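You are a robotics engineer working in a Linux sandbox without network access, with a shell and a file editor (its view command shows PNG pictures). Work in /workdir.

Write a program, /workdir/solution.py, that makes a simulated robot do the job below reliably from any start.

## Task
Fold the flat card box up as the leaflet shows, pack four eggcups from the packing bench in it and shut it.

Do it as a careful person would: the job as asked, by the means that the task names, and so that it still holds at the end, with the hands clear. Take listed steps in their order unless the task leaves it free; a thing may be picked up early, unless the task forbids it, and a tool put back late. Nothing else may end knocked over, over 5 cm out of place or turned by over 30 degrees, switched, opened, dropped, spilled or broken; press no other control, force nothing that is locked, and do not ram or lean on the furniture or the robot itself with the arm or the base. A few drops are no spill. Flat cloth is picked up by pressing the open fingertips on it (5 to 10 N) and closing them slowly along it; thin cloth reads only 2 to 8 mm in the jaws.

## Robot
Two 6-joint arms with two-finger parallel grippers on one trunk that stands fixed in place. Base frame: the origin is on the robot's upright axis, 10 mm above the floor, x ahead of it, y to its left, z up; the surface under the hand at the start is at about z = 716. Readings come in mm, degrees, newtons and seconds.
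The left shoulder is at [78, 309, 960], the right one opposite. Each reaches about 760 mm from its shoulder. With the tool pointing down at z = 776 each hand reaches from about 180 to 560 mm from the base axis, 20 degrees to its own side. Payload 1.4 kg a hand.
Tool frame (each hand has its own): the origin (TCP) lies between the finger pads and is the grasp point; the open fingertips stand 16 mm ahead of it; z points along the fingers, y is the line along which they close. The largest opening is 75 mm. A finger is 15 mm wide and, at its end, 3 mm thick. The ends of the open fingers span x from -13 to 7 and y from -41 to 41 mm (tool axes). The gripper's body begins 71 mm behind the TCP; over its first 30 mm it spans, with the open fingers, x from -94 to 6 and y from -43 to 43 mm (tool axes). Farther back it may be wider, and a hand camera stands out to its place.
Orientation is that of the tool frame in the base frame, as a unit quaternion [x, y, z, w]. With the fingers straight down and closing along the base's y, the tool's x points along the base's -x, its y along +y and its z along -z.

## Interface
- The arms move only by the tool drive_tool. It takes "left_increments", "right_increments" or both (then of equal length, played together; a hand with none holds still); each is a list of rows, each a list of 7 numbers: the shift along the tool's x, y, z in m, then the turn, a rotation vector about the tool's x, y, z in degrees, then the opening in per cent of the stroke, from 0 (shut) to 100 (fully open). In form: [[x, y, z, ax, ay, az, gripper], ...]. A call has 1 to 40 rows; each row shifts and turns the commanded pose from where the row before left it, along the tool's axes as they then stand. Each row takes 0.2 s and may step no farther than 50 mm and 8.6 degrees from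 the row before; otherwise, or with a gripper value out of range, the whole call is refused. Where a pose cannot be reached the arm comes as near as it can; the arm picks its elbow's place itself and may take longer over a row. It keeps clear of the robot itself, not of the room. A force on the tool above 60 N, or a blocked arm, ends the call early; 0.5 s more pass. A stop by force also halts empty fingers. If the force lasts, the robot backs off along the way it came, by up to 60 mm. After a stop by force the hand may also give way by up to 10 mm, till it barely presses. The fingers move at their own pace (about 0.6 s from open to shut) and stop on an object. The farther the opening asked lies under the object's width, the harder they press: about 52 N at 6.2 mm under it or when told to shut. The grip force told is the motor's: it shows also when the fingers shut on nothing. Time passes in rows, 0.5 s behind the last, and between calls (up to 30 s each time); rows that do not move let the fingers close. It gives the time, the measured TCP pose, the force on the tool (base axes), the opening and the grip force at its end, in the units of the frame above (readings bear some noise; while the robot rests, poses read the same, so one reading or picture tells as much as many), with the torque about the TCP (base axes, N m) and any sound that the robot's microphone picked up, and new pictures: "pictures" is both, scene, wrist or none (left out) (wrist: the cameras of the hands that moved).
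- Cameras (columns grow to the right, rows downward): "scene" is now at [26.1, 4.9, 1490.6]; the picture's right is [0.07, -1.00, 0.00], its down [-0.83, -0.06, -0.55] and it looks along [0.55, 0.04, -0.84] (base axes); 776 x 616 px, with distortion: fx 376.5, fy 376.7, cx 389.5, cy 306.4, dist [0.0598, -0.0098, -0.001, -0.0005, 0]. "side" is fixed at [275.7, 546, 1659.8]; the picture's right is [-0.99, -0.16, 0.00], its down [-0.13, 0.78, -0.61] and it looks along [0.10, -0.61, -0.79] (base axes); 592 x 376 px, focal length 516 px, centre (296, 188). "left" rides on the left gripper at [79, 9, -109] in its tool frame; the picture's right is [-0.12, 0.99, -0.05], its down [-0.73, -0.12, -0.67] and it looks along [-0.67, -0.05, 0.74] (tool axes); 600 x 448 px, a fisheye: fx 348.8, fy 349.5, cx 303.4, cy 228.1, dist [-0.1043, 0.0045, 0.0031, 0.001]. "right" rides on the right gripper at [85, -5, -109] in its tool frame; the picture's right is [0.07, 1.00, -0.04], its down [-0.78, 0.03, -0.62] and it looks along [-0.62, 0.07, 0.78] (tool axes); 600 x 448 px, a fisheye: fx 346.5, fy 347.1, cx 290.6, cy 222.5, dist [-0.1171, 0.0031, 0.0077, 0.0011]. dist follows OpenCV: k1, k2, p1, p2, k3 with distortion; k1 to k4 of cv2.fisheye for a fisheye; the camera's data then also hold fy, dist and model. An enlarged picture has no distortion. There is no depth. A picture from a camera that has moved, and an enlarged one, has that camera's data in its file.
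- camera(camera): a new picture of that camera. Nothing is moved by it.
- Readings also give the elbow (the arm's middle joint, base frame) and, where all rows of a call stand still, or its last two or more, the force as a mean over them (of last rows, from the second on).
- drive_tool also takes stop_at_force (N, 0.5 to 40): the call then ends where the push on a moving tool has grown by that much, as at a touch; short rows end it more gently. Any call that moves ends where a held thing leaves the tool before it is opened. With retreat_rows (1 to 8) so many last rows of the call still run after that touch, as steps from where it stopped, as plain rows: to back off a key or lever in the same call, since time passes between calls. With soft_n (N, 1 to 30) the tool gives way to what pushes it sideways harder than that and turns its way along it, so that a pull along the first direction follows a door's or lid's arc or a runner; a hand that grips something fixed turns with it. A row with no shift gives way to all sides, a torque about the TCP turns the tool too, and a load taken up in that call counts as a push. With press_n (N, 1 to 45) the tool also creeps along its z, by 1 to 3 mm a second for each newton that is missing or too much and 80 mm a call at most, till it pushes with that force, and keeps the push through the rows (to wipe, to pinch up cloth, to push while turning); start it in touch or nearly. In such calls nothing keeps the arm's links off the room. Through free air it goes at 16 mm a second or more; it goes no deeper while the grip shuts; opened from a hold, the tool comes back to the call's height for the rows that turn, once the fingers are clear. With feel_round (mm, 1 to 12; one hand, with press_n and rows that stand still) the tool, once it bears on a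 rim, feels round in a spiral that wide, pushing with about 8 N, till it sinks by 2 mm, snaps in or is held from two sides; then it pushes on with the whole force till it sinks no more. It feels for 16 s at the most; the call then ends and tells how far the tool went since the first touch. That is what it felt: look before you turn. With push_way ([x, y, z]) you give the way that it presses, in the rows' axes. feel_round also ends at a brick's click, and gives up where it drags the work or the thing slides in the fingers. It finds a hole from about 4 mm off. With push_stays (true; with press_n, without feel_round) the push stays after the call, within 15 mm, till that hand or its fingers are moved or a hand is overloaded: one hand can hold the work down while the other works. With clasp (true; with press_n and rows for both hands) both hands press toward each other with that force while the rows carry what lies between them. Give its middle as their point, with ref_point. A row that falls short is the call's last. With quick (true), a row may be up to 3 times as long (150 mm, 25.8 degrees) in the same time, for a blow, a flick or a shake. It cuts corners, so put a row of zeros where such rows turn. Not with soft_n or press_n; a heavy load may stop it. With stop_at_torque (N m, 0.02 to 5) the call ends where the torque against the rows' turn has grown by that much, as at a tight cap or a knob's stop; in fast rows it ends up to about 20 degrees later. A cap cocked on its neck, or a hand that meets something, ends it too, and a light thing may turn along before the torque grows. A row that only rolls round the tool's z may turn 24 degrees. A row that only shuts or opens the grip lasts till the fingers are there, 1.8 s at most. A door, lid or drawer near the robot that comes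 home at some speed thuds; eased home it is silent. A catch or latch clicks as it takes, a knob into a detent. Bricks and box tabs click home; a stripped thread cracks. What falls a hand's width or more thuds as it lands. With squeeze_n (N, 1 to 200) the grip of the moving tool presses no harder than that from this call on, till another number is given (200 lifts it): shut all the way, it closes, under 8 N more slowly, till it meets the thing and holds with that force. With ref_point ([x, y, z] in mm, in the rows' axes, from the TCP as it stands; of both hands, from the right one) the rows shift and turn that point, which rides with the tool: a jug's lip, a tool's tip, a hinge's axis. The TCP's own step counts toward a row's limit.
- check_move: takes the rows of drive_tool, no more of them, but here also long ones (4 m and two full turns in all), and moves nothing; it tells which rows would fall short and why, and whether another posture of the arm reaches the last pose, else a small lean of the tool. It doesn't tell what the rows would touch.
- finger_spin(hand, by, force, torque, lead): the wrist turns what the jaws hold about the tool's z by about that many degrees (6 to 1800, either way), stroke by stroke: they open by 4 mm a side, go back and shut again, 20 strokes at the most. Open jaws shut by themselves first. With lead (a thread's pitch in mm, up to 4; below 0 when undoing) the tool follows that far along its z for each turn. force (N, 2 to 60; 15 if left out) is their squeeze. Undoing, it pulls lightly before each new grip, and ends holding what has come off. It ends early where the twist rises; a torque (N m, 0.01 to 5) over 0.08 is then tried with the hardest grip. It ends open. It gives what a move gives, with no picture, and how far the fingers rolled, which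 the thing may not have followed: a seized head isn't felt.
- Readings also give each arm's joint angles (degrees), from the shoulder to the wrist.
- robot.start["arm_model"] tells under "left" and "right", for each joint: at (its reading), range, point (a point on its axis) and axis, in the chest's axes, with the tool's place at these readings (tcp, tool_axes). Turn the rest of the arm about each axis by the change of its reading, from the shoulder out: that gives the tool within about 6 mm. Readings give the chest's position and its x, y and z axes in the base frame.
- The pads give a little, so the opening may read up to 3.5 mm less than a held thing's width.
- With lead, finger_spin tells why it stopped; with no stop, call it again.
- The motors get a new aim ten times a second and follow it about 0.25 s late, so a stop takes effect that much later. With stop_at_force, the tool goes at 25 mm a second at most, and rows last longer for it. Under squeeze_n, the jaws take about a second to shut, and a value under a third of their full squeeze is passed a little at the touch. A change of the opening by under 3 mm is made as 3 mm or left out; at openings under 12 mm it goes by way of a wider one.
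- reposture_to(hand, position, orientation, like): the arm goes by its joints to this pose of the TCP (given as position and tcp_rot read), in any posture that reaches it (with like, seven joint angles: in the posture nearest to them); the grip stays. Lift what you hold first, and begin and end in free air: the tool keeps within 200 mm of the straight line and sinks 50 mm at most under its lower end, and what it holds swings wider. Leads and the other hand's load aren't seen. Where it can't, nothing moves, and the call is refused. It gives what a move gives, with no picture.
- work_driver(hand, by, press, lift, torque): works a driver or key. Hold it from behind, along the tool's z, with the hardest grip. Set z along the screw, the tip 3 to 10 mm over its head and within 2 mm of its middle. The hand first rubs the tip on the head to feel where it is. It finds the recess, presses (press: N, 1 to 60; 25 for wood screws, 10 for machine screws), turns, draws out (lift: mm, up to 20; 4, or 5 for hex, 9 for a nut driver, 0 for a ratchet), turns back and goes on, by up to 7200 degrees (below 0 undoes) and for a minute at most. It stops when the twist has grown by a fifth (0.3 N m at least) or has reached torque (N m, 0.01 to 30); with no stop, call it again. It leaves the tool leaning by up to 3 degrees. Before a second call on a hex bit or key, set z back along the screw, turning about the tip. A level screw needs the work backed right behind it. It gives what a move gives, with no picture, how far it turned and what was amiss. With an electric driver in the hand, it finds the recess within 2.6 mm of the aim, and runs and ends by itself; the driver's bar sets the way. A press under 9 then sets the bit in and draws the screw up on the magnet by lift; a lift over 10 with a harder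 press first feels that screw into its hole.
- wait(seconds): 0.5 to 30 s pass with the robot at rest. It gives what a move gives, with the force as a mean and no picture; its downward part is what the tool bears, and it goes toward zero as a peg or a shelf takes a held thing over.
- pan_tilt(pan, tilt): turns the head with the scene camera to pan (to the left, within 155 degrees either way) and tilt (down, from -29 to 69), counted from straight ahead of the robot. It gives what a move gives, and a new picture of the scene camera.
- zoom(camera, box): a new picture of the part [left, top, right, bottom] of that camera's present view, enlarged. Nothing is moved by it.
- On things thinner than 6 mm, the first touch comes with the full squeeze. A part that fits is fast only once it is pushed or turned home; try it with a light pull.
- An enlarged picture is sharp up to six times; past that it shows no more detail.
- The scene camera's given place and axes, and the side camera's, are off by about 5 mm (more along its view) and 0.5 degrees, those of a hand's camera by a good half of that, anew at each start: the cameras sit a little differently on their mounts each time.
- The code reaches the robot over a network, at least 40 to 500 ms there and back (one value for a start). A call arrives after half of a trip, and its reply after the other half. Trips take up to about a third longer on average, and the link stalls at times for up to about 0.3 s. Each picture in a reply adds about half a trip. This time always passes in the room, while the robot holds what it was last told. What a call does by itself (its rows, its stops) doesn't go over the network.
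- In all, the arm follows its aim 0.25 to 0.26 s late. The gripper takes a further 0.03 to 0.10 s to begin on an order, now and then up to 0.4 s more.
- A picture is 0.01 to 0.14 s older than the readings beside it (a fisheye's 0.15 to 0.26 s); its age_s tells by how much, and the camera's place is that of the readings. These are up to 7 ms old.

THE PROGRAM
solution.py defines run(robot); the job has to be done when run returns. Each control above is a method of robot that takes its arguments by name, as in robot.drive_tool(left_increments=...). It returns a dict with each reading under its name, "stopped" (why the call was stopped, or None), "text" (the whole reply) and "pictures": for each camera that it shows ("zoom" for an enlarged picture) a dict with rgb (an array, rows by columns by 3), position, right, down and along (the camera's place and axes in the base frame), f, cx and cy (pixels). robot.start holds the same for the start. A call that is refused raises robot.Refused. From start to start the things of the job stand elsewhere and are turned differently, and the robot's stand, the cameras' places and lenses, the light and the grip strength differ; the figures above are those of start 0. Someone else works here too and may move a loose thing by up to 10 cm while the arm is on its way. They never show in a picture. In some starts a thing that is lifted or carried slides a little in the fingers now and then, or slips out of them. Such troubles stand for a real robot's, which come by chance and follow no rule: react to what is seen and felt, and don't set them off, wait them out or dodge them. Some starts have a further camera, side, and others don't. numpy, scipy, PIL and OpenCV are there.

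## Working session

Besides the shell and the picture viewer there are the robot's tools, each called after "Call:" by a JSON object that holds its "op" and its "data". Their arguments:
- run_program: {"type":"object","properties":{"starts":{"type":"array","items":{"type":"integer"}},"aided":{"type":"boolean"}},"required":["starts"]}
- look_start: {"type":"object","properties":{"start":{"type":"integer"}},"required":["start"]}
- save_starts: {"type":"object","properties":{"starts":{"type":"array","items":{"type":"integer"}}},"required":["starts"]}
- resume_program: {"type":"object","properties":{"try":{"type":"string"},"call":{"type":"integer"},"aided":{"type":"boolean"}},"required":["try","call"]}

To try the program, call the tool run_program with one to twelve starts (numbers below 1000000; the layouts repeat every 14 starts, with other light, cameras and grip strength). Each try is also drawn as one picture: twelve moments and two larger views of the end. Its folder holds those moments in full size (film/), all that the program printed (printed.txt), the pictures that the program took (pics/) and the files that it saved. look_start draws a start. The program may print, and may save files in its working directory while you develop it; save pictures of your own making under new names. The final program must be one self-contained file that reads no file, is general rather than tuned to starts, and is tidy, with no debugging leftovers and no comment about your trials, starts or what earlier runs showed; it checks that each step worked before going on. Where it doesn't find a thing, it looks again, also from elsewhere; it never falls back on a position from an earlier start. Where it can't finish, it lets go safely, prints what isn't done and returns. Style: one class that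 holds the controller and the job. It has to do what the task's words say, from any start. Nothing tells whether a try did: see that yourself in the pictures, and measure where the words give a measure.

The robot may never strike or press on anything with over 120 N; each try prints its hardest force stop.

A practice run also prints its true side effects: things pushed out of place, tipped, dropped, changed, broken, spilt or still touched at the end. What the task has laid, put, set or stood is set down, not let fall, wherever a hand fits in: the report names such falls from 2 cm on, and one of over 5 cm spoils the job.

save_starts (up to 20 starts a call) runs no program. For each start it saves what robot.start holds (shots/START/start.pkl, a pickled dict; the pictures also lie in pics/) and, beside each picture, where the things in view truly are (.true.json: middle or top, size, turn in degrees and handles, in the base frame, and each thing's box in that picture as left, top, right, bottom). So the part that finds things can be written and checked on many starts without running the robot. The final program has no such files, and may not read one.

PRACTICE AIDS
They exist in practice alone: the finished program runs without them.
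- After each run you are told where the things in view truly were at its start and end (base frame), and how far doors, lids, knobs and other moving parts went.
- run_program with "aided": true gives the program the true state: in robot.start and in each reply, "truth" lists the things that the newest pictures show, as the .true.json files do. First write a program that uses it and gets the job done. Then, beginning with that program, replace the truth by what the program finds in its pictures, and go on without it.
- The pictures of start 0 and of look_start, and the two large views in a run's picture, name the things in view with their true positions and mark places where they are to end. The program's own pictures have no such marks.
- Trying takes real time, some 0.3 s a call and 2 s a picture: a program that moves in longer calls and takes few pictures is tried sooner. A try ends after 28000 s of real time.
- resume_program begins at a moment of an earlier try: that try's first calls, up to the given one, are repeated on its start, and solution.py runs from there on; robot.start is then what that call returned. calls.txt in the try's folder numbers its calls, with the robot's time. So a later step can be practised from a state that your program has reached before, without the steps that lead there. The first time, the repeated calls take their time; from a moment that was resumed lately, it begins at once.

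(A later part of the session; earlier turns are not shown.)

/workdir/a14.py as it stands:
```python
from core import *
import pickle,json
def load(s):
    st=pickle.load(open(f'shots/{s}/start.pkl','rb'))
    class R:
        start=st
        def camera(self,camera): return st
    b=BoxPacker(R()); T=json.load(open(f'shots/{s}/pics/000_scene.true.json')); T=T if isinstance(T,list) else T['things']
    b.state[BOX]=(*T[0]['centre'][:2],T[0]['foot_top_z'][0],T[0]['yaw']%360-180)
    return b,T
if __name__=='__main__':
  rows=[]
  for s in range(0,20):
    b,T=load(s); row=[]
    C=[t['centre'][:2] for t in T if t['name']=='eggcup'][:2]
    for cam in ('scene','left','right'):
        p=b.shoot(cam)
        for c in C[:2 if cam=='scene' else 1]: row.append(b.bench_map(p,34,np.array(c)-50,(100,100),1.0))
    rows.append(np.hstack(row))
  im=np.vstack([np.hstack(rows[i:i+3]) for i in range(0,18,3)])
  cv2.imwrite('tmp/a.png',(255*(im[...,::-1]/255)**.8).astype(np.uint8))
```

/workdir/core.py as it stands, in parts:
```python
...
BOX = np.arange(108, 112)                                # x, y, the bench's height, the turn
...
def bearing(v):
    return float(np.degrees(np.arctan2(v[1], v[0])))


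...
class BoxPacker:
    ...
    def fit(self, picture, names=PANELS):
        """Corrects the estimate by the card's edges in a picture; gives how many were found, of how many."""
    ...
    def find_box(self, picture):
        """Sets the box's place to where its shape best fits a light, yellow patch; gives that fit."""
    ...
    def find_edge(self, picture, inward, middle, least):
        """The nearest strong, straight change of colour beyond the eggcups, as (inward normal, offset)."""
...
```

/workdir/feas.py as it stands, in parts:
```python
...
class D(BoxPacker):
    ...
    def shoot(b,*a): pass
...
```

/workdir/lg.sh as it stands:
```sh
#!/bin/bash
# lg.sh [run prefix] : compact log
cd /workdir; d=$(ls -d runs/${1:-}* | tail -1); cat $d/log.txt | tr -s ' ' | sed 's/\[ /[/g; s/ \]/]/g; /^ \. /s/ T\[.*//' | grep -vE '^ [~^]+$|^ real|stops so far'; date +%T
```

```bash
cd /workdir && cat src/f_job.py && cat dev.py e4.py e5.py feas.py
```

```text
    # ------------------------------------------------------------------ the job

    def calibrate(self, hand, spots):
        """Learns an arm's errors from pictures of the flat blank, taken over these spots in various postures."""
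        side, obstacles, chance = -1 if hand == "left" else 1, self.obstacles(), np.random.default_rng(0)
        self.retire(OTHER[hand])
        for x, y in spots:
            for _ in range(60):
                toward = side * chance.uniform(0, 130)
                axes = down(toward + chance.uniform(-80, 80), chance.uniform(10, 45), toward)
                way = self.way((x, y, SAFE), axes, STROKE)
                if self.margin(hand, [way], obstacles) > 10:
                    self.swing(hand, way)
                    self.fit(self.shoot(hand))
                    break

    def glances(self):
        """Pictures from the head, turned one way after another, with both hands out of view."""
        for hand in HANDS:
            self.retire(hand)
        for head in ((0, 62), (15, 55), (-20, 55)):
            self.scene = self.shoot("scene", head=head)
            yield self.scene

    def seek_box(self):
        for picture in self.glances():
            self.find_box(picture)
            self.find_box(picture)
            if self.fit(picture)[0] and self.fit(self.overview())[0]:
                return
        raise RuntimeError("the box is not to be seen")

    def seek_cups(self):
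        for picture in self.glances():
            self.cups = self.find_cups(picture)[:4]
            if len(self.cups) == 4:
                return
        raise RuntimeError("four upright eggcups are not to be seen")

    def look(self, cameras, folds={}):
        """Measures the box; if it is not where it was, looks again with the hands away, and then everywhere."""
        if not self.measure(cameras, folds):
            for hand in HANDS:
                self.retire(hand)
            if not self.measure(["scene"], folds):
                self.seek_box()
                self.measure(["scene"], folds)

    def get_ready(self):
        """Learns the bench and the arms, stands the eggcups aside and slides the blank between the hands."""
        self.seek_box()
        self.seek_cups()
        self.visit("right", self.way((0, -60, 40), down(30, 20, 30), STROKE))
        self.gauge_mount("right")
        self.calibrate("right", [(0, -60), (40, 0), (0, -160)])
        self.calibrate("left", [(0, 180), (60, 180), (-60, 180)])
        self.seek_cups()
        self.look(["scene"])
        self.edges = [self.find_edge(self.scene, 0, np.array([300, 80, 0]), 0.25),
                      self.find_edge(self.scene, -90, np.array([520, 300, 0]), 0.6)]
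        self.paper = self.find_paper(self.scene)
        self.home = np.array([np.clip(self.paper[np.abs(self.paper[:, 1] + 75) < 285, 0].min() - 175, 370, 398), -5, 0])
        self.clear_cups()
        self.shift(self.home)
        for hand, side, spots in (("right", 1, [(0, -300), (-80, -220), (80, -220), (100, -60), (100, 60), (0, 60),
                                                (-100, 60), (-100, -60), (0, -140), (0, -300)]),
                                  ("left", -1, [(0, 160), (-100, 100), (-100, -20), (0, -160), (100, -60), (100, 60),
                                                (100, 120), (0, 60), (0, -80), (0, 160)])):
            self.retire(OTHER[hand])
            self.visit(hand, self.way((0, -side * 60, 40), down(side * 60, 20, side * 60), STROKE))
            self.gauge_mount(hand)
            self.calibrate(hand, spots)
        self.forget(np.r_[np.arange(BOX[0]), BOX[2]], 0)

    def unfitness(self, places):
        """How bad places are for eggcups: in the way of box or hands, near the leaflet or an edge, or far off."""
        x, y = (places - self.home[:2]).T
        depths = [0 * x, np.minimum(np.interp(y, (40, 90), (225, 200)) - x, 365 - y)]
        for *middle, angle in np.linspace(self.state[BOX[[0, 1, 3]]], self.home, 6)[1:]:
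            x, y = ((places - middle) @ turn(angle * EZ)[:2, :2]).T
            depths.append(np.minimum(175 - np.abs(x), 240 - y))
        reach = np.linalg.norm(places - self.model["left"]["point"][0, :2], axis=1)
        return (np.max(depths, 0) + np.maximum(70 - cdist(places, self.paper).min(1), 0)
                + 5 * sum(np.maximum(offset + 50 - places @ normal[:2], 0) for normal, offset in self.edges)
                + np.maximum(reach - 625, 0) + np.abs(reach - 350) / 100)

    def clear_cups(self):
        """Stands the eggcups on a free part of the bench, as far as they are not there."""
        places = np.mgrid[280:720:6, -60:560:6].reshape(2, -1).T
        for _ in range(12):
            feet, unfitness = np.array(self.cups)[:, :2], self.unfitness(places)
            for i in np.argsort(-feet[:, 0]):
                costs = unfitness + 2 * np.maximum(78 - cdist(places, np.delete(feet, i, 0)).min(1), 0)
                if self.unfitness(feet)[i] > costs.min() + 15:
                    break
            else:
                return
            place = np.r_[places[costs.argmin()], self.state[BOX[2]]]
            if self.carry(self.cups.pop(i), place):
                self.cups.append(place)
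            else:
                self.seek_cups()
        raise RuntimeError("no room could be cleared on the bench")

    def shift(self, place):
        """Slides the box to a place (x, y, turn), unless it is there."""
        for _ in range(4):
            if (np.abs(self.state[BOX[[0, 1, 3]]] - place) < (10, 14, 3.5)).all():
                return
            self.retire("left")
            self.drag("right", (0, -20), place)
            self.retire("right")
            self.look(["scene"])
        raise RuntimeError("the box does not slide to its place")

    def fold(self, hand, name, least, folds, act):
        """Repeats an act until the pictures show the crease at its least angle or more."""
        for again in range(3):
            act(again)
            self.view(hand, name)
            self.look(("scene", hand), folds)
            if self.state[FOLD[name]] >= least:
                return
        raise RuntimeError(f"the {name} does not stay folded")

    def view(self, hand, name):
        """Takes a hand's camera to where it sees a crease from above."""
        side, (x, y) = -1 if hand == "left" else 1, PANELS[name][1]
        self.rise(hand, 110)
        self.swing(hand, self.way((x / 2 - 20, min(y, 90) - side * 40, 120), down(side * 45, 10, side * 45), STROKE))

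    def pin(self, hand, x, y):
        """Has one hand hold the box down, with the other out of the way."""
        for other in HANDS:
            self.retire(other)
        self.look(["scene"])
        self.hold(hand, x, y)
        self.look(["scene"])

    def break_creases(self):
        (normal, offset), x = self.edges[0], self.home[0]
        inside = self.home if offset + 110 < x else ((offset + 105 + 120 * normal[1]) / normal[0], -120, bearing(normal))
        for name, y, out, width in (("inner", 138, 90, 53.4), ("far side", -70, 0, 50.2), ("far wing", -230, 0, 41.6),
                                    ("near side", -30, 180, 50.2), ("near wing", -230, 180, 41.6), ("flap", -299, -90, 40)):
            hand = "left" if y > 0 else "right"
            if name == "near side":
                self.shift(inside)
            self.retire(OTHER[hand])
            self.fold(hand, name, 10, {name: (0, 20, 35)},
                      lambda again: self.prise(hand, (PANELS[name][1][0], y), out, width, (14 if y > 0 else 21) + 4 * again))

    def raise_sides(self):
        self.shift(self.home)
        self.pin("left", 0, 30)
        for side, out in (("far", 0), ("near", 180)):
            name = side + " side"
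            self.fold("right", name, 84, {name: (0, 90, 110), side + " front ear": (-50, -20, 10),
                                          side + " back ear": (-50, -20, 10)},
                      lambda again: self.bend("right", PANELS[name][1], out, 50.2, self.state[FOLD[name]],
                                              150 + 4 * again, 11 + 4 * again, 10))

    def tuck_ears(self):
        for hand, end, along in (("right", "back", -1), ("left", "front", 1)):
            if hand == "left":
                self.pin("right", -8, -18)
            for side, across in (("far", 1), ("near", -1)):
                name = f"{side} {end} ear"
                self.fold(hand, name, 72, {side + " side": (60, 87, 100), name: (-40, 85, 105)},
                          lambda again: self.tuck(hand, across, along))

    def fold_front(self):
        self.fold("left", "front", 35, {"front": (0, 47, 65), "inner": (0, 22, 45)}, lambda again: self.raise_front("left"))
        self.fold("left", "inner", 35, {"front": (15, 47, 65), "inner": (10, 48, 70)}, lambda again: self.crease_hem("left"))
        self.roll_hem("left")
        self.latch_hem()
        self.state[[FOLD[name] for name in ("front", "rim", "inner", "far side", "near side", "far front ear", "near front ear")]] = 90

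    def fold_back(self):
        if self.state[BOX[0]] < self.edges[0][1] + 80:
            self.shift((min(435, self.edges[0][1] + 100), -15, 0))
        self.pin("left", 0, 5)
        self.raise_back()
        self.look(("scene", "right"), {"back": (0, 33, 60)})
        self.lay_lid()
        self.view("right", "lid")
        self.look(("scene", "right"), {"back": (0, 5, 40)})

    def fold_lid(self):
        self.state[FOLD["back"]] = 0
        self.pin("left", 0, -175)
        for name, out in (("far wing", 0), ("near wing", 180)):
            self.fold("right", name, 91, {name: (0, 95, 110)},
                      lambda again: self.bend("right", PANELS[name][1], out, 41.6, self.state[FOLD[name]], 165, 6, 0.5 + again))
        self.fold("right", "flap", 45, {"flap": (0, 58, 80)},
                  lambda again: self.bend("right", PANELS["flap"][1], -90, 40, self.state[FOLD["flap"]], 105))
        self.pin("left", 0, 5)
        self.raise_back()
        self.look(("scene", "right"), {"back": (0, 33, 60)})

    def pack(self):
        """Sets the eggcups in the four corners of the tray."""
        for _ in range(4):
            self.seek_cups()
            if all(map(self.packed, self.cups)):
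                return
            while not all(map(self.packed, self.cups)):
                self.cups.sort(key=lambda cup: (self.packed(cup), cup[0]))
                cup = self.cups.pop(0)
                place = max((self.spot(x, y, THICK) for x in (36, -36) for y in (-37, 31)),
                            key=lambda spot: min(60, *(np.linalg.norm(spot - other) for other in self.cups)))
                if not self.carry(cup, place):
                    break
                self.cups.append(place)
        raise RuntimeError("not all eggcups stand in the box")

import pickle, os, time, traceback
np.set_printoptions(precision=1, suppress=True, linewidth=200)
LOG = open('log.txt', 'a')
def log(*a): print(*a, file=LOG, flush=True)
NAMES = {'left side': 'far side', 'right side': 'near side', 'front wall': 'front', 'wall top': 'rim', 'inner wall': 'inner', 'back wall': 'back', 'lid': 'lid', 'lid flap': 'flap',
         'left front ear': 'far front ear', 'right front ear': 'near front ear', 'left back ear': 'far back ear', 'right back ear': 'near back ear', 'left lid wing': 'far wing', 'right lid wing': 'near wing'}
def short(n): return ''.join(w[0] for w in n.split()).upper() if ' ' in n else n
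class Dev(BoxPacker):
    ncall = 0; npic = 0
    def call(self, control, **k):
        self.ncall += 1
        r = BoxPacker.call(self, control, **k)
        self.note(r)
        for line in r['text'].split('\n'):
            if not line.startswith(('t:', 'left_', 'right_', 'chest', 'head', 'left joints', 'right joints')) and control not in ('camera', 'zoom'): log('   >>', self.ncall, line[:300])
        return r
    def note(self, r):
        if not hasattr(self, 'T'): self.T = {}
        self.fresh = set()
        for t in r.get('truth', []):
            if t['name'].startswith('flat'):
                n = NAMES.get(t['name'][14:], t['name'][14:]); self.T[n] = t; self.fresh.add(n)
    def truth(self, *names):
        if '' not in self.T: return ''
        b = self.T['']
        return 'T[%d %d %d %d t%d] ' % (*b['centre'], b['yaw'] % 360 - 180, b['tilt']) + ' '.join('%s=%.1f%s' % (short(n), self.T[n]['now'], '' if n in self.fresh else '?') for n in (names or CREASES) if n in self.T and (names or abs(self.T[n]['now']) > 1))
    def choose(self, hand, options, ways, *a):
        o = BoxPacker.choose(self, hand, options, ways, *a); who = traceback.extract_stack()[-2].name
        if who != 'best':
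            m = self.margin(hand, ways(o), self.obstacles())
            if m < 0: log('   choose', who, hand, o if not isinstance(o, np.ndarray) else '', 'room %.0f' % m, ' '.join('%s%.0f' % p for p in zip(('joint', 'elbow', 'bench', 'box', 'trunk', 'arm'), self.rooms) if p[1] < 6))
        return o
    fits = ()
    def fit(self, p, *a):
        r = BoxPacker.fit(self, p, *a)
        self.fits = (*self.fits, '%s%d/%d' % (p['camera'][0], *r))
        return r
    def calibrate(self, hand, spots):
        self.fits = (); BoxPacker.calibrate(self, hand, spots); log(self.ncall, 'cal', *self.fits, self.state[BOX], self.truth('lid'))
    def measure(self, cameras, folds):
        self.fits = (); pickle.dump((cameras, folds, self.dump()), open('m%03d.pkl' % self.ncall, 'wb')); n = self.ncall
        r = BoxPacker.measure(self, cameras, folds)
        d = (self.state[BOX[[0, 1, 3]]] - truebox(self)) if self.fresh and '' in self.T else ''
        pickle.dump((self.T, self.fresh), open('t%03d.pkl' % n, 'wb'))
        log(n, 'LOOK', *self.fits[-len(cameras):], self.state[BOX[[0, 1, 3]]], 'err', d, *['%s=%.0f(%s)' % (short(k), self.state[FOLD[k]], '%.0f' % self.T[k]['now'] if k in self.fresh else '') for k in CREASES if k in folds or (k in self.fresh and abs(self.T[k]['now'] - self.state[FOLD[k]]) > 6)], '' if r else 'LOST')
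        return r
    def carry(self, cup, place):
        r = BoxPacker.carry(self, cup, place); log(self.ncall, 'carry', cup[:2], place[:2], r); return r
    def drag(self, hand, grasp, place):
        log(self.ncall, 'drag', np.array(place)); BoxPacker.drag(self, hand, grasp, place)
    def gauge_mount(self, hand):
        BoxPacker.gauge_mount(self, hand); log('   mount', hand, self.state[MOUNT[hand]])
    def tell(self, tag, hand, *names):
        log(self.ncall, tag, hand[0], self.local(self.tip(hand)[0]), 'F', turn(-self.state[BOX[3]] * EZ) @ self.felt(hand), self.truth(*names))
    watch = (); tags = ()
    def pad(self, tag, hand, crease, out, side=1):
        if self.watch and tag.split()[0] in self.tags: self.shoot(hand)
        q = self.joints(hand); L = self.levers(hand, q); Wr = np.linalg.solve(L / STIFFNESS[:, None], self.strain(hand) - self.slack_slopes(hand, q) @ self.slack[hand][0])
        p, A = self.tip(hand); o = heading(out + self.state[BOX[3]])
        p = self.local(p + A[:, 1] * np.sign(A[:, 1] @ o) * side * self.reply[hand + '_opening'] / 2 - A[:, 0] * np.clip(60 * A[2, 0], -7, 6)) - np.r_[crease, 0]; F = self.felt(hand)
        log('    .', self.ncall, tag, 'u %.1f v %.0f z %.1f Fu %.1f Fv %.1f Fz %.1f' % (p @ heading(out), p @ heading(out + 90), p[2], F @ o, F @ np.cross(EZ, o), F[2]), 'g %.1f %.0f' % (self.reply[hand + '_opening'], self.reply[hand + '_grasp_force']), self.truth(*self.watch) if self.fresh else '')
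    def shoot(self, camera, box=None, head=None):
        p = BoxPacker.shoot(self, camera, box, head)
        cv2.imwrite('p%03d_%s.jpg' % (self.ncall, camera), p['rgb'][..., ::-1], [1, 95])
        pickle.dump((dict(p, rgb=None), self.dump()), open('p%03d.pkl' % self.ncall, 'wb'))
        return p
    def dump(self): return {k: ({a: b for a, b in v.items() if a not in ('pictures', 'rgb')} if k in ('reply', 'scene') else v) for k, v in self.__dict__.items() if k not in ('robot', 'last')}
    def save(self, tag):
        pickle.dump(self.dump(), open('ck_%s.pkl' % tag, 'wb')); log('== checkpoint', tag, 'call', self.ncall, 't', self.reply['t'], self.truth())
    @staticmethod
    def load(robot, path):
        b = Dev.__new__(Dev); b.__dict__.update(pickle.load(open(path, 'rb'))); b.robot = robot
        return b
    def play(self, tracks, **o):
        n = len(next(iter(tracks.values()))); g = 999; tg = 999
        for k in list(range(0, n, 3)) + [n - 1]:
            B = [self.balls(h, *(tracks[h][k][:2] if h in tracks else (self.goal[h], self.grip[h]))) for h in HANDS]
            g = min(g, self.gap(*B)); tg = min(tg, *map(self.trunk_gap, B))
        if g < 15 or tg < 12: log('   !! gap %.0f trunk %.0f' % (g, tg))
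        BoxPacker.play(self, tracks, **o)
def run(robot):
    try: main(robot)
    except Exception: log(traceback.format_exc(limit=-4))
def W(b,x,y,z,yaw,lean=0,toward=0,g=None,F=(0,0,0),at=(0,0,0)):
    th=b.state[BOX[3]]
    return Way(b.spot(x,y,z),down(yaw+th,lean,toward+th),g,np.r_[turn(th*EZ)@np.array(F,float),turn(th*EZ)@np.cross(at,F)])
def snap(b,cam='scene',at=(0,0,30),half=230):
    if not hasattr(b,'sc'): b.sc={k:v for k,v in b.shoot('scene').items() if k!='rgb'}
    u=b.pixels(b.sc,b.spot(*at)); h=half*b.sc['f']/np.linalg.norm(b.spot(*at)-b.sc['position'])
    return b.shoot('scene',[u[0]-h,u[1]-h*.79,u[0]+h,u[1]+h*.79])
def side(b,at=(0,0,30),half=130):
    P=b.robot.start['pictures']['side'] if 'side' in b.robot.start.get('pictures',{}) else pickle.load(open('/workdir/shots/4/start.pkl','rb'))['pictures']['side']
    v=np.array([P['right'],P['down'],P['along']])@(b.spot(*at)-P['position']); u=project(P,v); h=half*P['f']/v[2]; box=[int(x) for x in (u[0]-h,u[1]-h*.63,u[0]+h,u[1]+h*.63)]
    r=b.call('camera',camera='side')['pictures']['side'] if box is None else b.call('zoom',camera='side',box=box)['pictures']['zoom']
    cv2.imwrite('p%03d_side.jpg'%b.ncall,r['rgb'][...,::-1])
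def truebox(b):
    T=b.T; M={'near side':(-81.5,0),'far side':(81.5,0),'front':(0,86.5),'back':(0,-86.5)}
    ks=[k for k in M if k in b.fresh]
    A=np.array([M[k] for k in ks]+[(0,0)]);B=np.array([T[k]['pivot'][:2] for k in ks]+[T['']['centre'][:2]])
    a=A-A.mean(0);c=B-B.mean(0); th=np.degrees(np.arctan2(np.sum(a[:,0]*c[:,1]-a[:,1]*c[:,0]),np.sum(a*c))) if len(ks)>1 else T['']['yaw']%360-180
    return np.r_[B.mean(0)-turn(th*EZ)[:2,:2]@A.mean(0),th]
def sync(b): b.state[BOX[[0,1,3]]]=truebox(b)+(3,2,0)
def look(b):
    for n in CREASES:
        if n in b.T: b.state[FOLD[n]]=b.T[n]['now']
    b.forget(BOX[[0,1,3]],(6,6,2)); BoxPacker.fit(b,b.overview())
def folds(b):
    for n in CREASES:
        if n in b.T: b.state[FOLD[n]]=b.T[n]['now']
STEPS=('get_ready','break_creases','raise_sides','tuck_ears','fold_front','fold_back','fold_lid','pack','shut_lid')
def main(robot):
    t=time.time()
    b=Dev.load(robot,FROM) if FROM else Dev(robot); S=STEPS[STEPS.index(FROM.split('ck_')[1][:-4])+1:] if FROM else STEPS
    for s in S:
        getattr(b,s)(); b.save(s); log('   real %.0f'%(time.time()-t))
        if s=='get_ready': log('   edges',[(round(bearing(n)),round(d)) for n,d in b.edges],'home',b.home)
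        if s==UNTIL: break
"""dry feasibility of the folding steps at work poses"""
import os,sys,pickle,numpy as np,traceback
os.chdir('/workdir/tmp/dry'); open('log.txt','w').close(); sys.path.insert(0,'/workdir')
import solution as S
from solution import *
start=pickle.load(open('/workdir/shots/4/start.pkl','rb'))
class R: start=start
class D(BoxPacker):
    out=[]; foot=[]
    def call(b,control,**k):
        r=dict(start,stopped=None,text='heard: click')
        for h in HANDS:
            t,A=b.chain(h,b.goal[h])[:2]; r[h+'_position']=t; r[h+'_tcp_rot']=Rotation.from_matrix(A).as_quat(); r[h+'_joint angles']=np.insert(b.goal[h],2,0); r[h+'_opening']=max(52,b.grip[h])
        b.reply=r; return r
    def posture(b,h): return b.goal[h]
    def pad(b,*a): pass
    def shoot(b,*a): pass
    def look(b,c,folds={}):
        for n,v in folds.items(): b.state[FOLD[n]]=v[1]
        return 100
    def choose(b,h,o,w,*a):
        o=BoxPacker.choose(b,h,o,w,*a); m=b.margin(h,w(o),b.obstacles())
        if m<2: b.out.append('%s:%.0f%s'%(traceback.extract_stack()[-2].name[:7],m,'' if m<-50 else 'jebxta'[b.rooms.argmin()]))
        return o
    def play(b,tracks,**o):
        n=len(next(iter(tracks.values()))); g=tg=99
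        for k in list(range(0,n,3))+[n-1]:
            B=[b.balls(h,*(tracks[h][k][:2] if h in tracks else (b.goal[h],b.grip[h]))) for h in HANDS]
            g=min(g,b.gap(*B)); tg=min(tg,*map(b.trunk_gap,B))
            for p in np.vstack(B):
                d=p[2]-b.state[BOX[2]]-42
                if d<p[3]: b.foot.append((*b.local(p[:3])[:2],np.sqrt(p[3]**2-max(d,0)**2)))
        if g<8 or tg<8: b.out.append('%s:G%.0f/T%.0f'%([f.name for f in traceback.extract_stack() if f.name not in('play','move','visit','swing','rise','both')][-1][:7],g,tg))
        d=max(np.abs(b.levers(h,q)@f/STIFFNESS).max() for h in tracks for q,_,f in tracks[h])
        if d>17: b.out.append('%s:D%.0f'%([f.name for f in traceback.extract_stack() if f.name not in('play','move','visit','swing','rise','both')][-1][:7],d))
        BoxPacker.play(b,tracks,**o)
def go(x,y,th,steps=('break_creases','raise_sides','tuck_ears','fold_front','fold_back','fold_lid','shut_lid')):
    b=D(R); b.out=[]; b.state[BOX]=(x,y,722,th); b.home=np.array([x,y,th]); b.edges=[(heading(7),float(os.environ.get("E",200)))]
    for h in HANDS: b.retire(h)
    for s in steps:
        try: getattr(b,s)()
        except RuntimeError as e: b.out.append('FAIL '+s+' '+str(e)[4:9]); b.force={h:FREE for h in HANDS}
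    print(x,y,th,*b.out,flush=True); return b
if __name__=='__main__':
    for a in sys.argv[1:]: b=go(*map(float,a.split(',')))
    np.save('foot.npy',np.array(D.foot))
```

```bash
cd /workdir && ls runs | tail -8 && ./lg.sh 061 | tail -30 && ./lg.sh 060 | tail -60; cat e6.py a17.py ed.py
```

```text
055_start4
056_start4
057_start4
058_start1
058_start4
059_start1
060_start1
061_start1
 choose prise left (-1, 0, 0) room -1 joint-0
 . 161 pinch u 55.3 v 7 z -0.5 Fu -3.8 Fv -0.4 Fz -34.5 g 66.1 13
 . 162 a 24 u 50.6 v 6 z 22.2 Fu -4.4 Fv -0.3 Fz -35.4 g 64.3 11
 >> 163 stopped in row 10 (left hand): the arm was blocked; the commanded pose is now the measured one
Traceback (most recent call last):
 File "solution.py", line 855, in prise
 self.move({hand: [jaws(option, angle, None, PRESS) for angle in range(27, 55, 3)]}, squeeze_n=12)
 File "solution.py", line 409, in move
 self.play(tracks, **options)
 File "solution.py", line 1457, in play
 BoxPacker.play(self, tracks, **o)
 File "solution.py", line 363, in play
 raise RuntimeError(f"a move was cut short: {trouble}")
RuntimeError: a move was cut short: stopped in row 10 (left hand): the arm was blocked; the commanded pose is now the measured one

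22:13:09
## far wing (1, 0, 0) back 11 share 0.85 sq 11 P 32
pinch out 41.7 -1.4 in -9.1 1.9 g 50.9 10 a 0.1 bite 3.3 x 392
a13 out 40.9 9.3 in -9.1 2.8 g 50.4 7 a 12.4 bite 2.5 x 392
a16 out 25.4 6.4 in -9.2 1.2 g 34.9 0 a 0.1 bite -5.1 x 393
a18 out 10.5 3.8 in -8.0 0.9 g 18.7 0 a 0.1 bite -2.8 x 394
172 LOOK r144/160 [415.2 -16.7 0.8] err [7.8 -0.3 -0.3] 
## far wing (1, 0, 0) back 16 share 0.75 sq 17 P 32
pinch out 38.5 -2.2 in -15.6 1.3 g 54.2 14 a 0.2 bite 3.6 x 408
a20 out 25.0 8.4 in -14.1 1.0 g 39.8 0 a 0.1 bite -7.3 x 409
a32 out 3.6 6.4 in -13.6 1.0 g 18.0 0 a 0.1 bite -5.3 x 410
186 LOOK r139/146 [434.7 -22.7 2.8] err [8. -0.5 -0.] 
## far side (-1, 0, 0) back 14 share 0.75 sq 17 P 36
pinch out 46.2 -3.2 in -10.9 -0.0 g 57.2 13 a 0.3 bite 3.4 x 427
a20 out 38.3 11.6 in -10.4 0.5 g 50.0 0 a 1.0 bite -10.2 x 427
a32 out 10.8 7.7 in -7.3 0.8 g 19.3 0 a 1.0 bite -6.0 x 428
200 LOOK r0/151 [434.7 -22.7 2.8] err [-18.3 -5.1 -1.8] LOST
203 LOOK s339/341 [458.1 -14.5 4.5] err [5.1 3.5 -0.5] 
## flap (1, 0, 0) back 16 share 0.75 sq 20 P 36
pinch out 42.6 -1.6 in -12.4 1.0 g 55.1 17 a 0.6 bite 3.0 x 453
a20 out 39.3 10.7 in -14.0 0.9 g 54.2 17 a 17.8 bite 2.3 x 453
a32 out 37.5 18.4 in -6.2 1.6 g 46.8 9 a 28.2 bite 2.1 x 453
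a52 out 34.7 28.2 in 3.1 4.3 g 39.6 18 a 39.6 bite 1.6 x 453
219 LOOK r127/133 [459.1 -12.5 4.7] err [6.2 2.3 -0.] flap=1(12) 
 choose probe right (1, 0, 20) room -75 
## near side (1, 0, 20) back 14 share 0.9 sq 17 P 32
Traceback (most recent call last):
 File "solution.py", line 1523, in main
 probe(b,'right','near side',(-81.5,30),180,50.2,14,.9,17,32)
 File "solution.py", line 1507, in probe
 self.visit(hand, jaws(option, 0, wide, off=8, lift=10))
 File "solution.py", line 791, in visit
 self.swing(hand, self.above(way, height))
 File "solution.py", line 415, in swing
 raise RuntimeError(f"the {hand} hand cannot reach {way.point.round()}")
RuntimeError: the right hand cannot reach [356. -11. 805.]

22:13:09
def probe(b,hand,name,crease,out,width,back,share0,sq,P=32,AA=((0,2,4,7,10,13,16,20),(24,28,32),(36,40,44,48,52))):
    self=b
    def jaws(option, angle, grip, press=0.0, share=share0, off=0.0, lift=0.0):
        flip, tilt, along = option
        span = width + back if off == 0 else grip
        outer = (width * heading(angle)[0] + off) * heading(out) + width * heading(angle)[1] * EZ
        inner = (width + off - span) * heading(out) + THICK * EZ
        axes = (turn(np.degrees(np.arcsin(unit(outer - inner)[2])) * heading(out - 90)) @ down(out + 90 * flip, tilt, out + 90 * flip))
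        foot = np.r_[crease, lift + 7 * np.sin(np.radians(tilt))] + along * heading(out + 90)
        return self.way(foot + (inner + outer) / 2, axes, grip, -press * EZ, share * (inner - outer) / 2)
    option = self.choose(hand, [(f, t, a) for t in (0, 5, 10) for f in (1, -1) for a in (0, -20, 20)], lambda o: [jaws(o, 0, STROKE, off=8, lift=15), jaws(o, 52, STROKE)], -1)
    log('##',name,option,'back',back,'share',share0,'sq',sq,'P',P)
    def rep(tag,shot=True):
        if shot: b.shoot(hand)
        p,A=b.tip(hand); o=heading(out+b.state[BOX[3]]); g=b.reply[hand+'_opening']; y=A[:,1]*np.sign(A[:,1]@o)*g/2
        po,pi=(b.local(p+s*y)-np.r_[crease,0] for s in (1,-1)); a=b.T[name]['now']
        log(tag,'out %.1f %.1f in %.1f %.1f g %.1f %.0f'%(po@heading(out),po[2],pi@heading(out),pi[2],g,b.reply[hand+'_grasp_force']),'a %.1f bite %.1f x %d'%(a,width*heading(a)[1]+pi[2]-po[2],b.T['']['centre'][0]) if shot else '')
    snug, wide = width + back, min(STROKE, width + back+17)
    self.visit(hand, jaws(option, 0, wide, off=8, lift=10))
    self.move({hand: [jaws(option, -1, wide, press, 0, off=8) for press in (0, 3, 5)] + [jaws(option, -1, snug, 5, 0)] * 3}, 5)
    self.move({hand: [jaws(option, -1, snug, k * P, share0 * k) for k in (0.4, 0.7, 1)]}, 5)
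    self.move({hand: [jaws(option, -1, 0, P)] * 4}, 5, squeeze_n=sq); rep('pinch')
    for A in AA:
        self.move({hand: [jaws(option, a, 0, P, share=.85) for a in A]}); rep('a%d'%A[-1])
        if b.reply[hand+'_opening']<30: break
    self.move({hand: [jaws(option, a, 0, P) for a in (A[-1]*.7,A[-1]*.5,8,2)]})
    self.move({hand: [jaws(option, 2, wide, press) for press in (P,P / 2, 0, 0)] + [jaws(option, 2, wide, off=8, lift=z) for z in (5, 40)]}, squeeze_n=200)
    b.rise(hand); b.look([hand])
def main(robot):
    b=Dev.load(robot,'/workdir/runs/058_start1/ck_get_ready.pkl'); b.retire('left')
    probe(b,'right','far wing',(77,-230),0,41.6,11,.85,11,32,((0,2,4,7,10,13),(16,),(18,),(20,)))
    probe(b,'right','far wing',(77,-230),0,41.6,16,.75,17)
    probe(b,'right','far side',(81.5,-70),0,50.2,14,.75,17,36)
    probe(b,'right','flap',(20,-299),-90,40,16,.75,20,36)
    probe(b,'right','near side',(-81.5,30),180,50.2,14,.9,17,32)
from feas import *
for name,c,out,w in (('NS',(-81.5,-30),180,50.2),('NW',(-77,-230),180,41.6)):
  for x in (420,440,460):
    o=[]
    for y,th in ((0,0),(-120,7),(-200,7),(-120,-10),(-120,20)):
        b=D(R); b.out=[]; b.state[BOX]=(x,y,722,th)
        for h in HANDS: b.retire(h)
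        try: b.prise('right',c,out,w,20)
        except RuntimeError: b.out.append('FAIL')
        o.append(' '.join(b.out).replace('prise:','') or 'ok')
    print(name,x,o)
def sub(f,a,b):
    s=open(f).read(); assert a in s,(f,a); open(f,'w').write(s.replace(a,b))
```

```bash
cd /workdir && ./lg.sh 058_start4 | grep -v '^ \. ' | cut -c1-200
```

```text
 mount right [0.6 -1.3 4.9 0. -0. -0.]
18 cal r190/191 r88/88 r210/220 [352.3 -157.2 722.8 -8.9] T[351 -161 718 -9 t0] lid=0.0
26 cal l153/153 l71/71 l247/270 [355.3 -159. 721. -9.1] T[351 -161 718 -9 t0] lid=0.0?
29 LOOK s333/341 [355. -159.3 -9.1] err [3.7 2. -0.1] 
33 carry [537. 34.] [406. 360.] False
47 carry [592. -31.] [406. 360.] True
58 carry [454. 102.] [328. 360.] True
69 carry [323. 134.] [598. 300.] True
80 carry [268. 31.] [598. 222.] True
82 drag [398. -5. 0.]
93 LOOK s339/341 [398.9 -10.4 -3.3] err [2.9 2.6 -0.3] 
 mount right [1.1 -1.4 4.9 0. -0.1 0.]
119 cal r206/246 r223/238 r175/186 r111/137 r84/94 r144/146 r81/93 r181/184 r202/206 r198/236 [398.7 -10.4 720.5 -3.3] T[396 -13 718 -3 t0] lid=0.0
 mount left [0.2 2.9 0.1 0.1 0. 0.]
146 cal l164/166 l240/245 l136/136 l115/124 l109/109 l236/241 l177/184 l189/190 l108/108 l265/268 [399.1 -10.3 720.4 -3.4] T[396 -13 718 -3 t0] lid=0.0?
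== checkpoint get_ready call 146 t 292.9 T[396 -13 718 -3 t0] 
 edges [(3, 234), (-92, -426)] home [398. -5. 0.]
159 LOOK s291/292 l254/256 [398.1 -21.1 -3.4] err [3.1 2.5 -0.2] inner=19(20) 
175 LOOK s261/264 r195/201 [387.3 -19.3 -4.] err [3.3 2.7 0.1] FS=16(16) 
189 LOOK s323/325 r209/239 [383.1 -19.7 -5.] err [3.2 2.1 0.1] FW=22(21) 
191 drag [398. -5. 0.]
202 LOOK s338/341 [401.6 -5.8 -1.8] err [2.6 2.2 0.2] 
 choose prise right (-1, 5, 20) room -1 joint-1
215 LOOK s231/237 r206/220 [411.1 -7.4 -1.7] err [2.9 2.2 -0.2] NS=15(16) 
229 LOOK s301/307 r235/249 [416.1 -5.1 0.6] err [2.9 2.1 0.1] NW=13(15) 
243 LOOK s333/341 r226/257 [414.5 1.9 0.3] err [2.5 2.1 0.3] flap=16(21) 
== checkpoint break_creases call 245 t 510.3 T[412 0 718 0 t0] inner=20.3? flap=20.8 FS=15.5? FW=20.6 NS=15.5? NW=14.6
245 drag [398. -5. 0.]
256 LOOK s334/341 [399.7 -4.9 -0.1] err [2.7 2.1 -0.1] 
257 LOOK s337/341 [399.8 -5. -0.2] err [2.8 2. -0.2] 
261 LOOK s252/257 [399.9 -5.2 -0.2] err [3.1 2. -0.2] 
272 LOOK s165/182 r139/185 [399.8 -5.4 -0.4] err [3.2 2.2 -0.] FS=91(87) FFE=-20(-14) FBE=-14(-14) 
284 LOOK s104/155 r99/183 [403.3 -6.1 1.3] err [2.7 2.1 -0.2] FFE=-20(-14) NS=87(89) NFE=-21(-21) NBE=-14(-21) 
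== checkpoint raise_sides call 286 t 613.5 T[401 -8 718 1 t0] inner=20.2 flap=20.8? FS=87.3 FFE=-13.8 FBE=-13.7 FW=20.6? NS=89.2 NFE=-21.2 NBE=-21.1 NW=14.7?
295 LOOK s167/244 r122/232 [403.8 -6.2 1.3] err [3. 2.2 -0.2] FS=89(86) FFE=-20(-14) FBE=85(84) NBE=-13(-21) 
306 LOOK s118/174 r97/150 [403.9 -6.4 1.3] err [3.1 2.4 -0.] FFE=-20(-14) NS=85(88) NBE=87(86) 
312 LOOK s252/365 [403. -7.6 1.4] err [3. 2.4 -0.6] 
316 LOOK s151/227 [402.7 -7.5 1.4] err [2.9 2.3 0.] 
326 LOOK s158/217 l122/208 [402.8 -7.3 1.4] err [3. 2.5 0.] FS=89(86) FFE=87(87) 
337 LOOK s108/158 l90/129 [402.7 -7.5 1.4] err [2.9 2.3 0.1] NS=87(86) NFE=87(85) 
== checkpoint tuck_ears call 339 t 746.8 T[400 -10 718 2 t0] inner=20.2 flap=20.7? FS=86.3 FFE=86.8 FBE=83.5 FW=20.6? NS=85.7 NFE=85.1 NBE=86.4 NW=14.7?
346 LOOK s130/181 l138/234 [402.5 -7.7 1.5] err [2.7 2.1 0.1] front=47(46) inner=20(21) 
358 LOOK s127/169 l132/229 [402.6 -7.5 1.5] err [2.6 2.1 -0.1] front=47(46) inner=50(49) 
 >> 372 heard: click, click
== checkpoint fold_front call 376 t 834.4 T[399 -8 718 1 t0] front=89.4 rim=89.2 inner=90.0 flap=20.7? FS=89.3 FFE=89.6 FBE=83.4 FW=20.6? NS=89.3 NFE=89.6 NBE=86.3 NW=14.7?
380 LOOK s236/324 [402. -5.5 1.2] err [3. 2.5 0.2] 
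384 LOOK s167/226 [402.2 -5.4 1.1] err [3. 2.2 -0.1] 
391 LOOK s150/244 r0/176 [402.2 -5.3 1.3] err [2.7 2.5 0.] back=33() 
397 LOOK s117/170 r134/234 [402.6 -5.8 1.2] err [2.8 2. -0.2] back=4(4) 
== checkpoint fold_back call 399 t 892.7 T[400 -8 718 1 t0] front=89.5 rim=89.2 inner=90.0 back=3.9 lid=-2.4? flap=22.1? FS=89.3 FFE=89.6 FBE=83.5 FW=20.6? NS=89.3 NFE=89.6 NBE=86.4 NW=14.7?
403 LOOK s238/326 [403.7 -6.7 1.1] err [3.7 2.3 0.1] 
407 LOOK s119/188 [403.6 -8.5 1.4] err [3.3 0.4 0.1] 
417 LOOK s110/191 r91/155 [404. -8.1 1.2] err [3.7 0.8 -0.1] FW=100(96) 
429 LOOK s80/168 r82/150 [402.8 -8.5 1.5] err [2.6 0.4 0.2] NW=92(95) 
439 LOOK s111/245 r101/223 [402.8 -8.7 1.5] err [2.6 0.2 0.2] flap=65(60) 
445 LOOK s211/403 [403.4 -7. 1.2] err [3.4 2. 0.2] 
449 LOOK s156/302 [403.4 -6.8 1.2] err [3.2 1.8 -0.] 
456 LOOK s155/278 r0/113 [403.6 -6.7 1.2] err [3.3 2.2 -0.2] back=32() 
== checkpoint fold_lid call 458 t 1031.9 T[400 -9 718 1 t0] front=89.4 rim=89.2 inner=90.0 back=90.5? flap=60.0 FS=89.3 FFE=89.6 FBE=84.4 FW=96.0? NS=89.3 NFE=89.6 NBE=86.4 NW=95.3?
474 carry [324. 363.] [440.4 -42.9] True
485 carry [394. 363.] [439. 25.1] True
496 carry [595. 228.] [368.5 -44.4] True
507 carry [597. 305.] [367. 23.5] True
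== checkpoint pack call 510 t 1147.3 T[401 -10 718 1 t0] front=89.4? rim=89.2? inner=90.0? back=32.4? flap=60.0 FS=89.3? FFE=89.6? FBE=84.3? FW=96.0? NS=89.3? NFE=89.6? NBE=86.4? NW=95.3
 >> 513 stopped in row 24 (right hand): the force on the tool passed its limit at 60 N (the readings are from after the stop); the commanded pose is now the measured one
Traceback (most recent call last):
 File "solution.py", line 1077, in shut_lid
 self.move({"right": [behind(rest - 15, off=40)], "left": [ahead(91, 42)]})
 File "solution.py", line 409, in move
 self.play(tracks, **options)
 File "solution.py", line 1457, in play
 BoxPacker.play(self, tracks, **o)
 File "solution.py", line 363, in play
 raise RuntimeError(f"a move was cut short: {trouble}")
RuntimeError: a move was cut short: stopped in row 24 (right hand): the force on the tool passed its limit at 60 N (the readings are from after the stop); the commanded pose is now the measured one

22:13:09
```

```bash
cd /workdir && cat a16.py && time python3 a16.py 2>&1 | tail -20 | cut -c1-220
```

```text
from a14 import *
import time
np.set_printoptions(precision=0,suppress=True,linewidth=200)
for s in range(14):
    b,T=load(s); p=b.scene=b.shoot('scene'); true=b.state[BOX].copy(); b.state[BOX]=(450,-150,724,0); t=time.time(); b.find_box(p); b.find_box(p); r=b.fit(p)
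    b.cups=[np.r_[t['centre'][:2],b.state[BOX[2]]] for t in T if t['name']=='eggcup']
    o=[s,b.state[BOX]-true,r]
    b.edges=[b.find_edge(p,0,np.array([300,80,0]),.25),b.find_edge(p,-90,np.array([520,300,0]),.8)]
    b.paper=b.find_paper(p); b.paper=b.paper[np.abs(b.paper[:,1])<300]
    px=b.paper[np.abs(b.paper[:,1]+75)<285,0].min(); b.home=np.array([np.clip(px-175,370,398),-5,0]); o+=[px,round(b.edges[1][1])]
    b.goal['right']=b.solve('right',np.array([200,-560,950.]),down(-60))[0]
    def carry(c,q):
        g=b.cup_grips(c,q); m=b.margin('left',[b.cup_way(c,*g[0],75),b.cup_way(q,*g[1],60)],b.obstacles()); o.append('%s l%d m%d'%(q[:2],g[0][1],m)); return True
    b.carry=carry
    try: b.clear_cups()
    except RuntimeError as e: o=o[:10]+[e]
    print(*o,'%.0fs'%(time.time()-t))
0 [7. 9. 1. 0.] (270, 280) 648.0 -428 [598. 300.] l20 m19 [598. 222.] l20 m16 [598. 144.] l20 m10 [610.  66.] l30 m12 3s
1 [ 7.  8.  1. -0.] (139, 157) 584.0 -348 [580. 360.] l30 m17 [598. 282.] l38 m13 [598. 204.] l20 m16 [598. 126.] l30 m22 3s
2 [-5.  5.  4.  1.] (207, 218) 744.0 -338 [598. 300.] l20 m19 [598. 222.] l20 m17 [598. 144.] l20 m10 [610.  66.] l30 m12 3s
3 [-3. -2.  7. -0.] (175, 184) 768.0 -399 [400. 384.] l10 m14 [478. 360.] l10 m35 [322. 378.] l10 m24 2s
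4 [2. 5. 8. 0.] (254, 277) 640.0 -428 [406. 360.] l20 m18 [328. 366.] l10 m18 [484. 360.] l10 m24 [598. 300.] l20 m16 2s
5 [-5.  4.  6. -1.] (235, 262) 536.0 -383 [406. 360.] l10 m35 [484. 360.] l10 m36 [562. 360.] l10 m11 [574. 282.] l10 m9 2s
6 [-0. -3.  2.  0.] (219, 232) 624.0 -350 [598. 246.] l20 m11 [598. 168.] l20 m12 [598.  90.] l30 m16 [622.  12.] l38 m11 3s
7 [-1.  8.  6.  0.] (236, 243) 576.0 -341 [598. 300.] l20 m19 [598. 222.] l20 m17 [670. 270.] l38 m10 3s
8 [ 3. -1.  9. -0.] (207, 212) 664.0 -423 [598. 300.] l20 m17 [598. 222.] l20 m14 [598. 144.] l30 m22 [616.  66.] l30 m9 3s
9 [-8.  3.  5. -0.] (210, 222) 648.0 -411 [598. 300.] l20 m19 [598. 222.] l20 m17 [598. 144.] l30 m17 [610.  66.] l30 m12 3s
10 [ 3. 11.  9.  1.] (253, 282) 704.0 -396 [406. 360.] l10 m16 [484. 360.] l10 m37 [562. 360.] l10 m15 [598. 288.] l20 m17 2s
11 [-8. -2. 10.  0.] (141, 172) 1000.0 -496 [400. 384.] l10 m20 [334. 426.] l10 m21 [478. 360.] l10 m35 [538. 414.] l10 m20 2s
12 [-12.   9.   4.   1.] (225, 237) 688.0 -395 [598. 300.] l30 m13 [598. 222.] l30 m19 [598. 144.] l30 m22 [610.  66.] l30 m11 3s
13 [-1.  7.  5.  0.] (172, 183) 1000.0 -388 [598. 300.] l46 m8 [598. 222.] l20 m17 [604. 144.] l30 m21 [616.  66.] l30 m9 3s
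real	0m38.796s
user	0m40.236s
sys	0m0.630s
```

```bash
cd /workdir && cat > a18.py <<'E'
from a14 import *
np.set_printoptions(precision=0,suppress=True,linewidth=200)
for s in range(20):
    b,T=load(s); p=b.scene=b.shoot('scene'); true=b.state[BOX].copy(); b.state[BOX]=(450,-150,724,0); b.find_box(p); b.find_box(p); r=b.fit(p)
    b.cups=[np.r_[t['centre'][:2],b.state[BOX[2]]] for t in T if t['name']=='eggcup']
    n,d=b.find_edge(p,0,np.array([300,80,0]),.25)
    print(s,'ang %.0f'%bearing(n),'x at y=0,-230,-305:',np.array([(d-y*n[1])/n[0] for y in (0,-230,-305)]),'box',true)
E
python3 a18.py
```

```text
0 ang -7 x at y=0,-230,-305: [220. 192. 183.] box [ 380. -240.  715.  -17.]
1 ang 7 x at y=0,-230,-305: [319. 347. 356.] box [ 502. -292.  726.   -2.]
2 ang 7 x at y=0,-230,-305: [286. 314. 323.] box [ 516. -275.  721.   17.]
3 ang 5 x at y=0,-230,-305: [298. 318. 325.] box [ 494. -183.  719.   25.]
4 ang 0 x at y=0,-230,-305: [223. 223. 223.] box [ 351. -161.  717.   -9.]
5 ang 5 x at y=0,-230,-305: [239. 259. 265.] box [ 358. -174.  715.   32.]
6 ang -5 x at y=0,-230,-305: [256. 236. 230.] box [ 439. -276.  719.   22.]
7 ang 2 x at y=0,-230,-305: [229. 237. 239.] box [ 410. -264.  730.    2.]
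8 ang -5 x at y=0,-230,-305: [217. 197. 190.] box [ 409. -245.  726.  -27.]
9 ang 0 x at y=0,-230,-305: [250. 250. 250.] box [ 366. -256.  731.    3.]
10 ang 1 x at y=0,-230,-305: [256. 260. 261.] box [ 518. -193.  727.  -33.]
11 ang -1 x at y=0,-230,-305: [268. 264. 263.] box [537. -54. 728. -19.]
12 ang 0 x at y=0,-230,-305: [263. 263. 263.] box [ 460. -295.  735.   -1.]
13 ang 5 x at y=0,-230,-305: [358. 379. 385.] box [ 487. -184.  730.   10.]
14 ang -4 x at y=0,-230,-305: [226. 210. 205.] box [ 380. -240.  715.  -17.]
15 ang 6 x at y=0,-230,-305: [312. 336. 344.] box [ 502. -292.  726.   -2.]
16 ang 5 x at y=0,-230,-305: [286. 306. 313.] box [ 516. -275.  721.   17.]
17 ang 9 x at y=0,-230,-305: [300. 336. 348.] box [ 494. -183.  719.   25.]
18 ang 2 x at y=0,-230,-305: [230. 238. 241.] box [ 351. -161.  717.   -9.]
19 ang -1 x at y=0,-230,-305: [223. 219. 218.] box [ 358. -174.  715.   32.]
```

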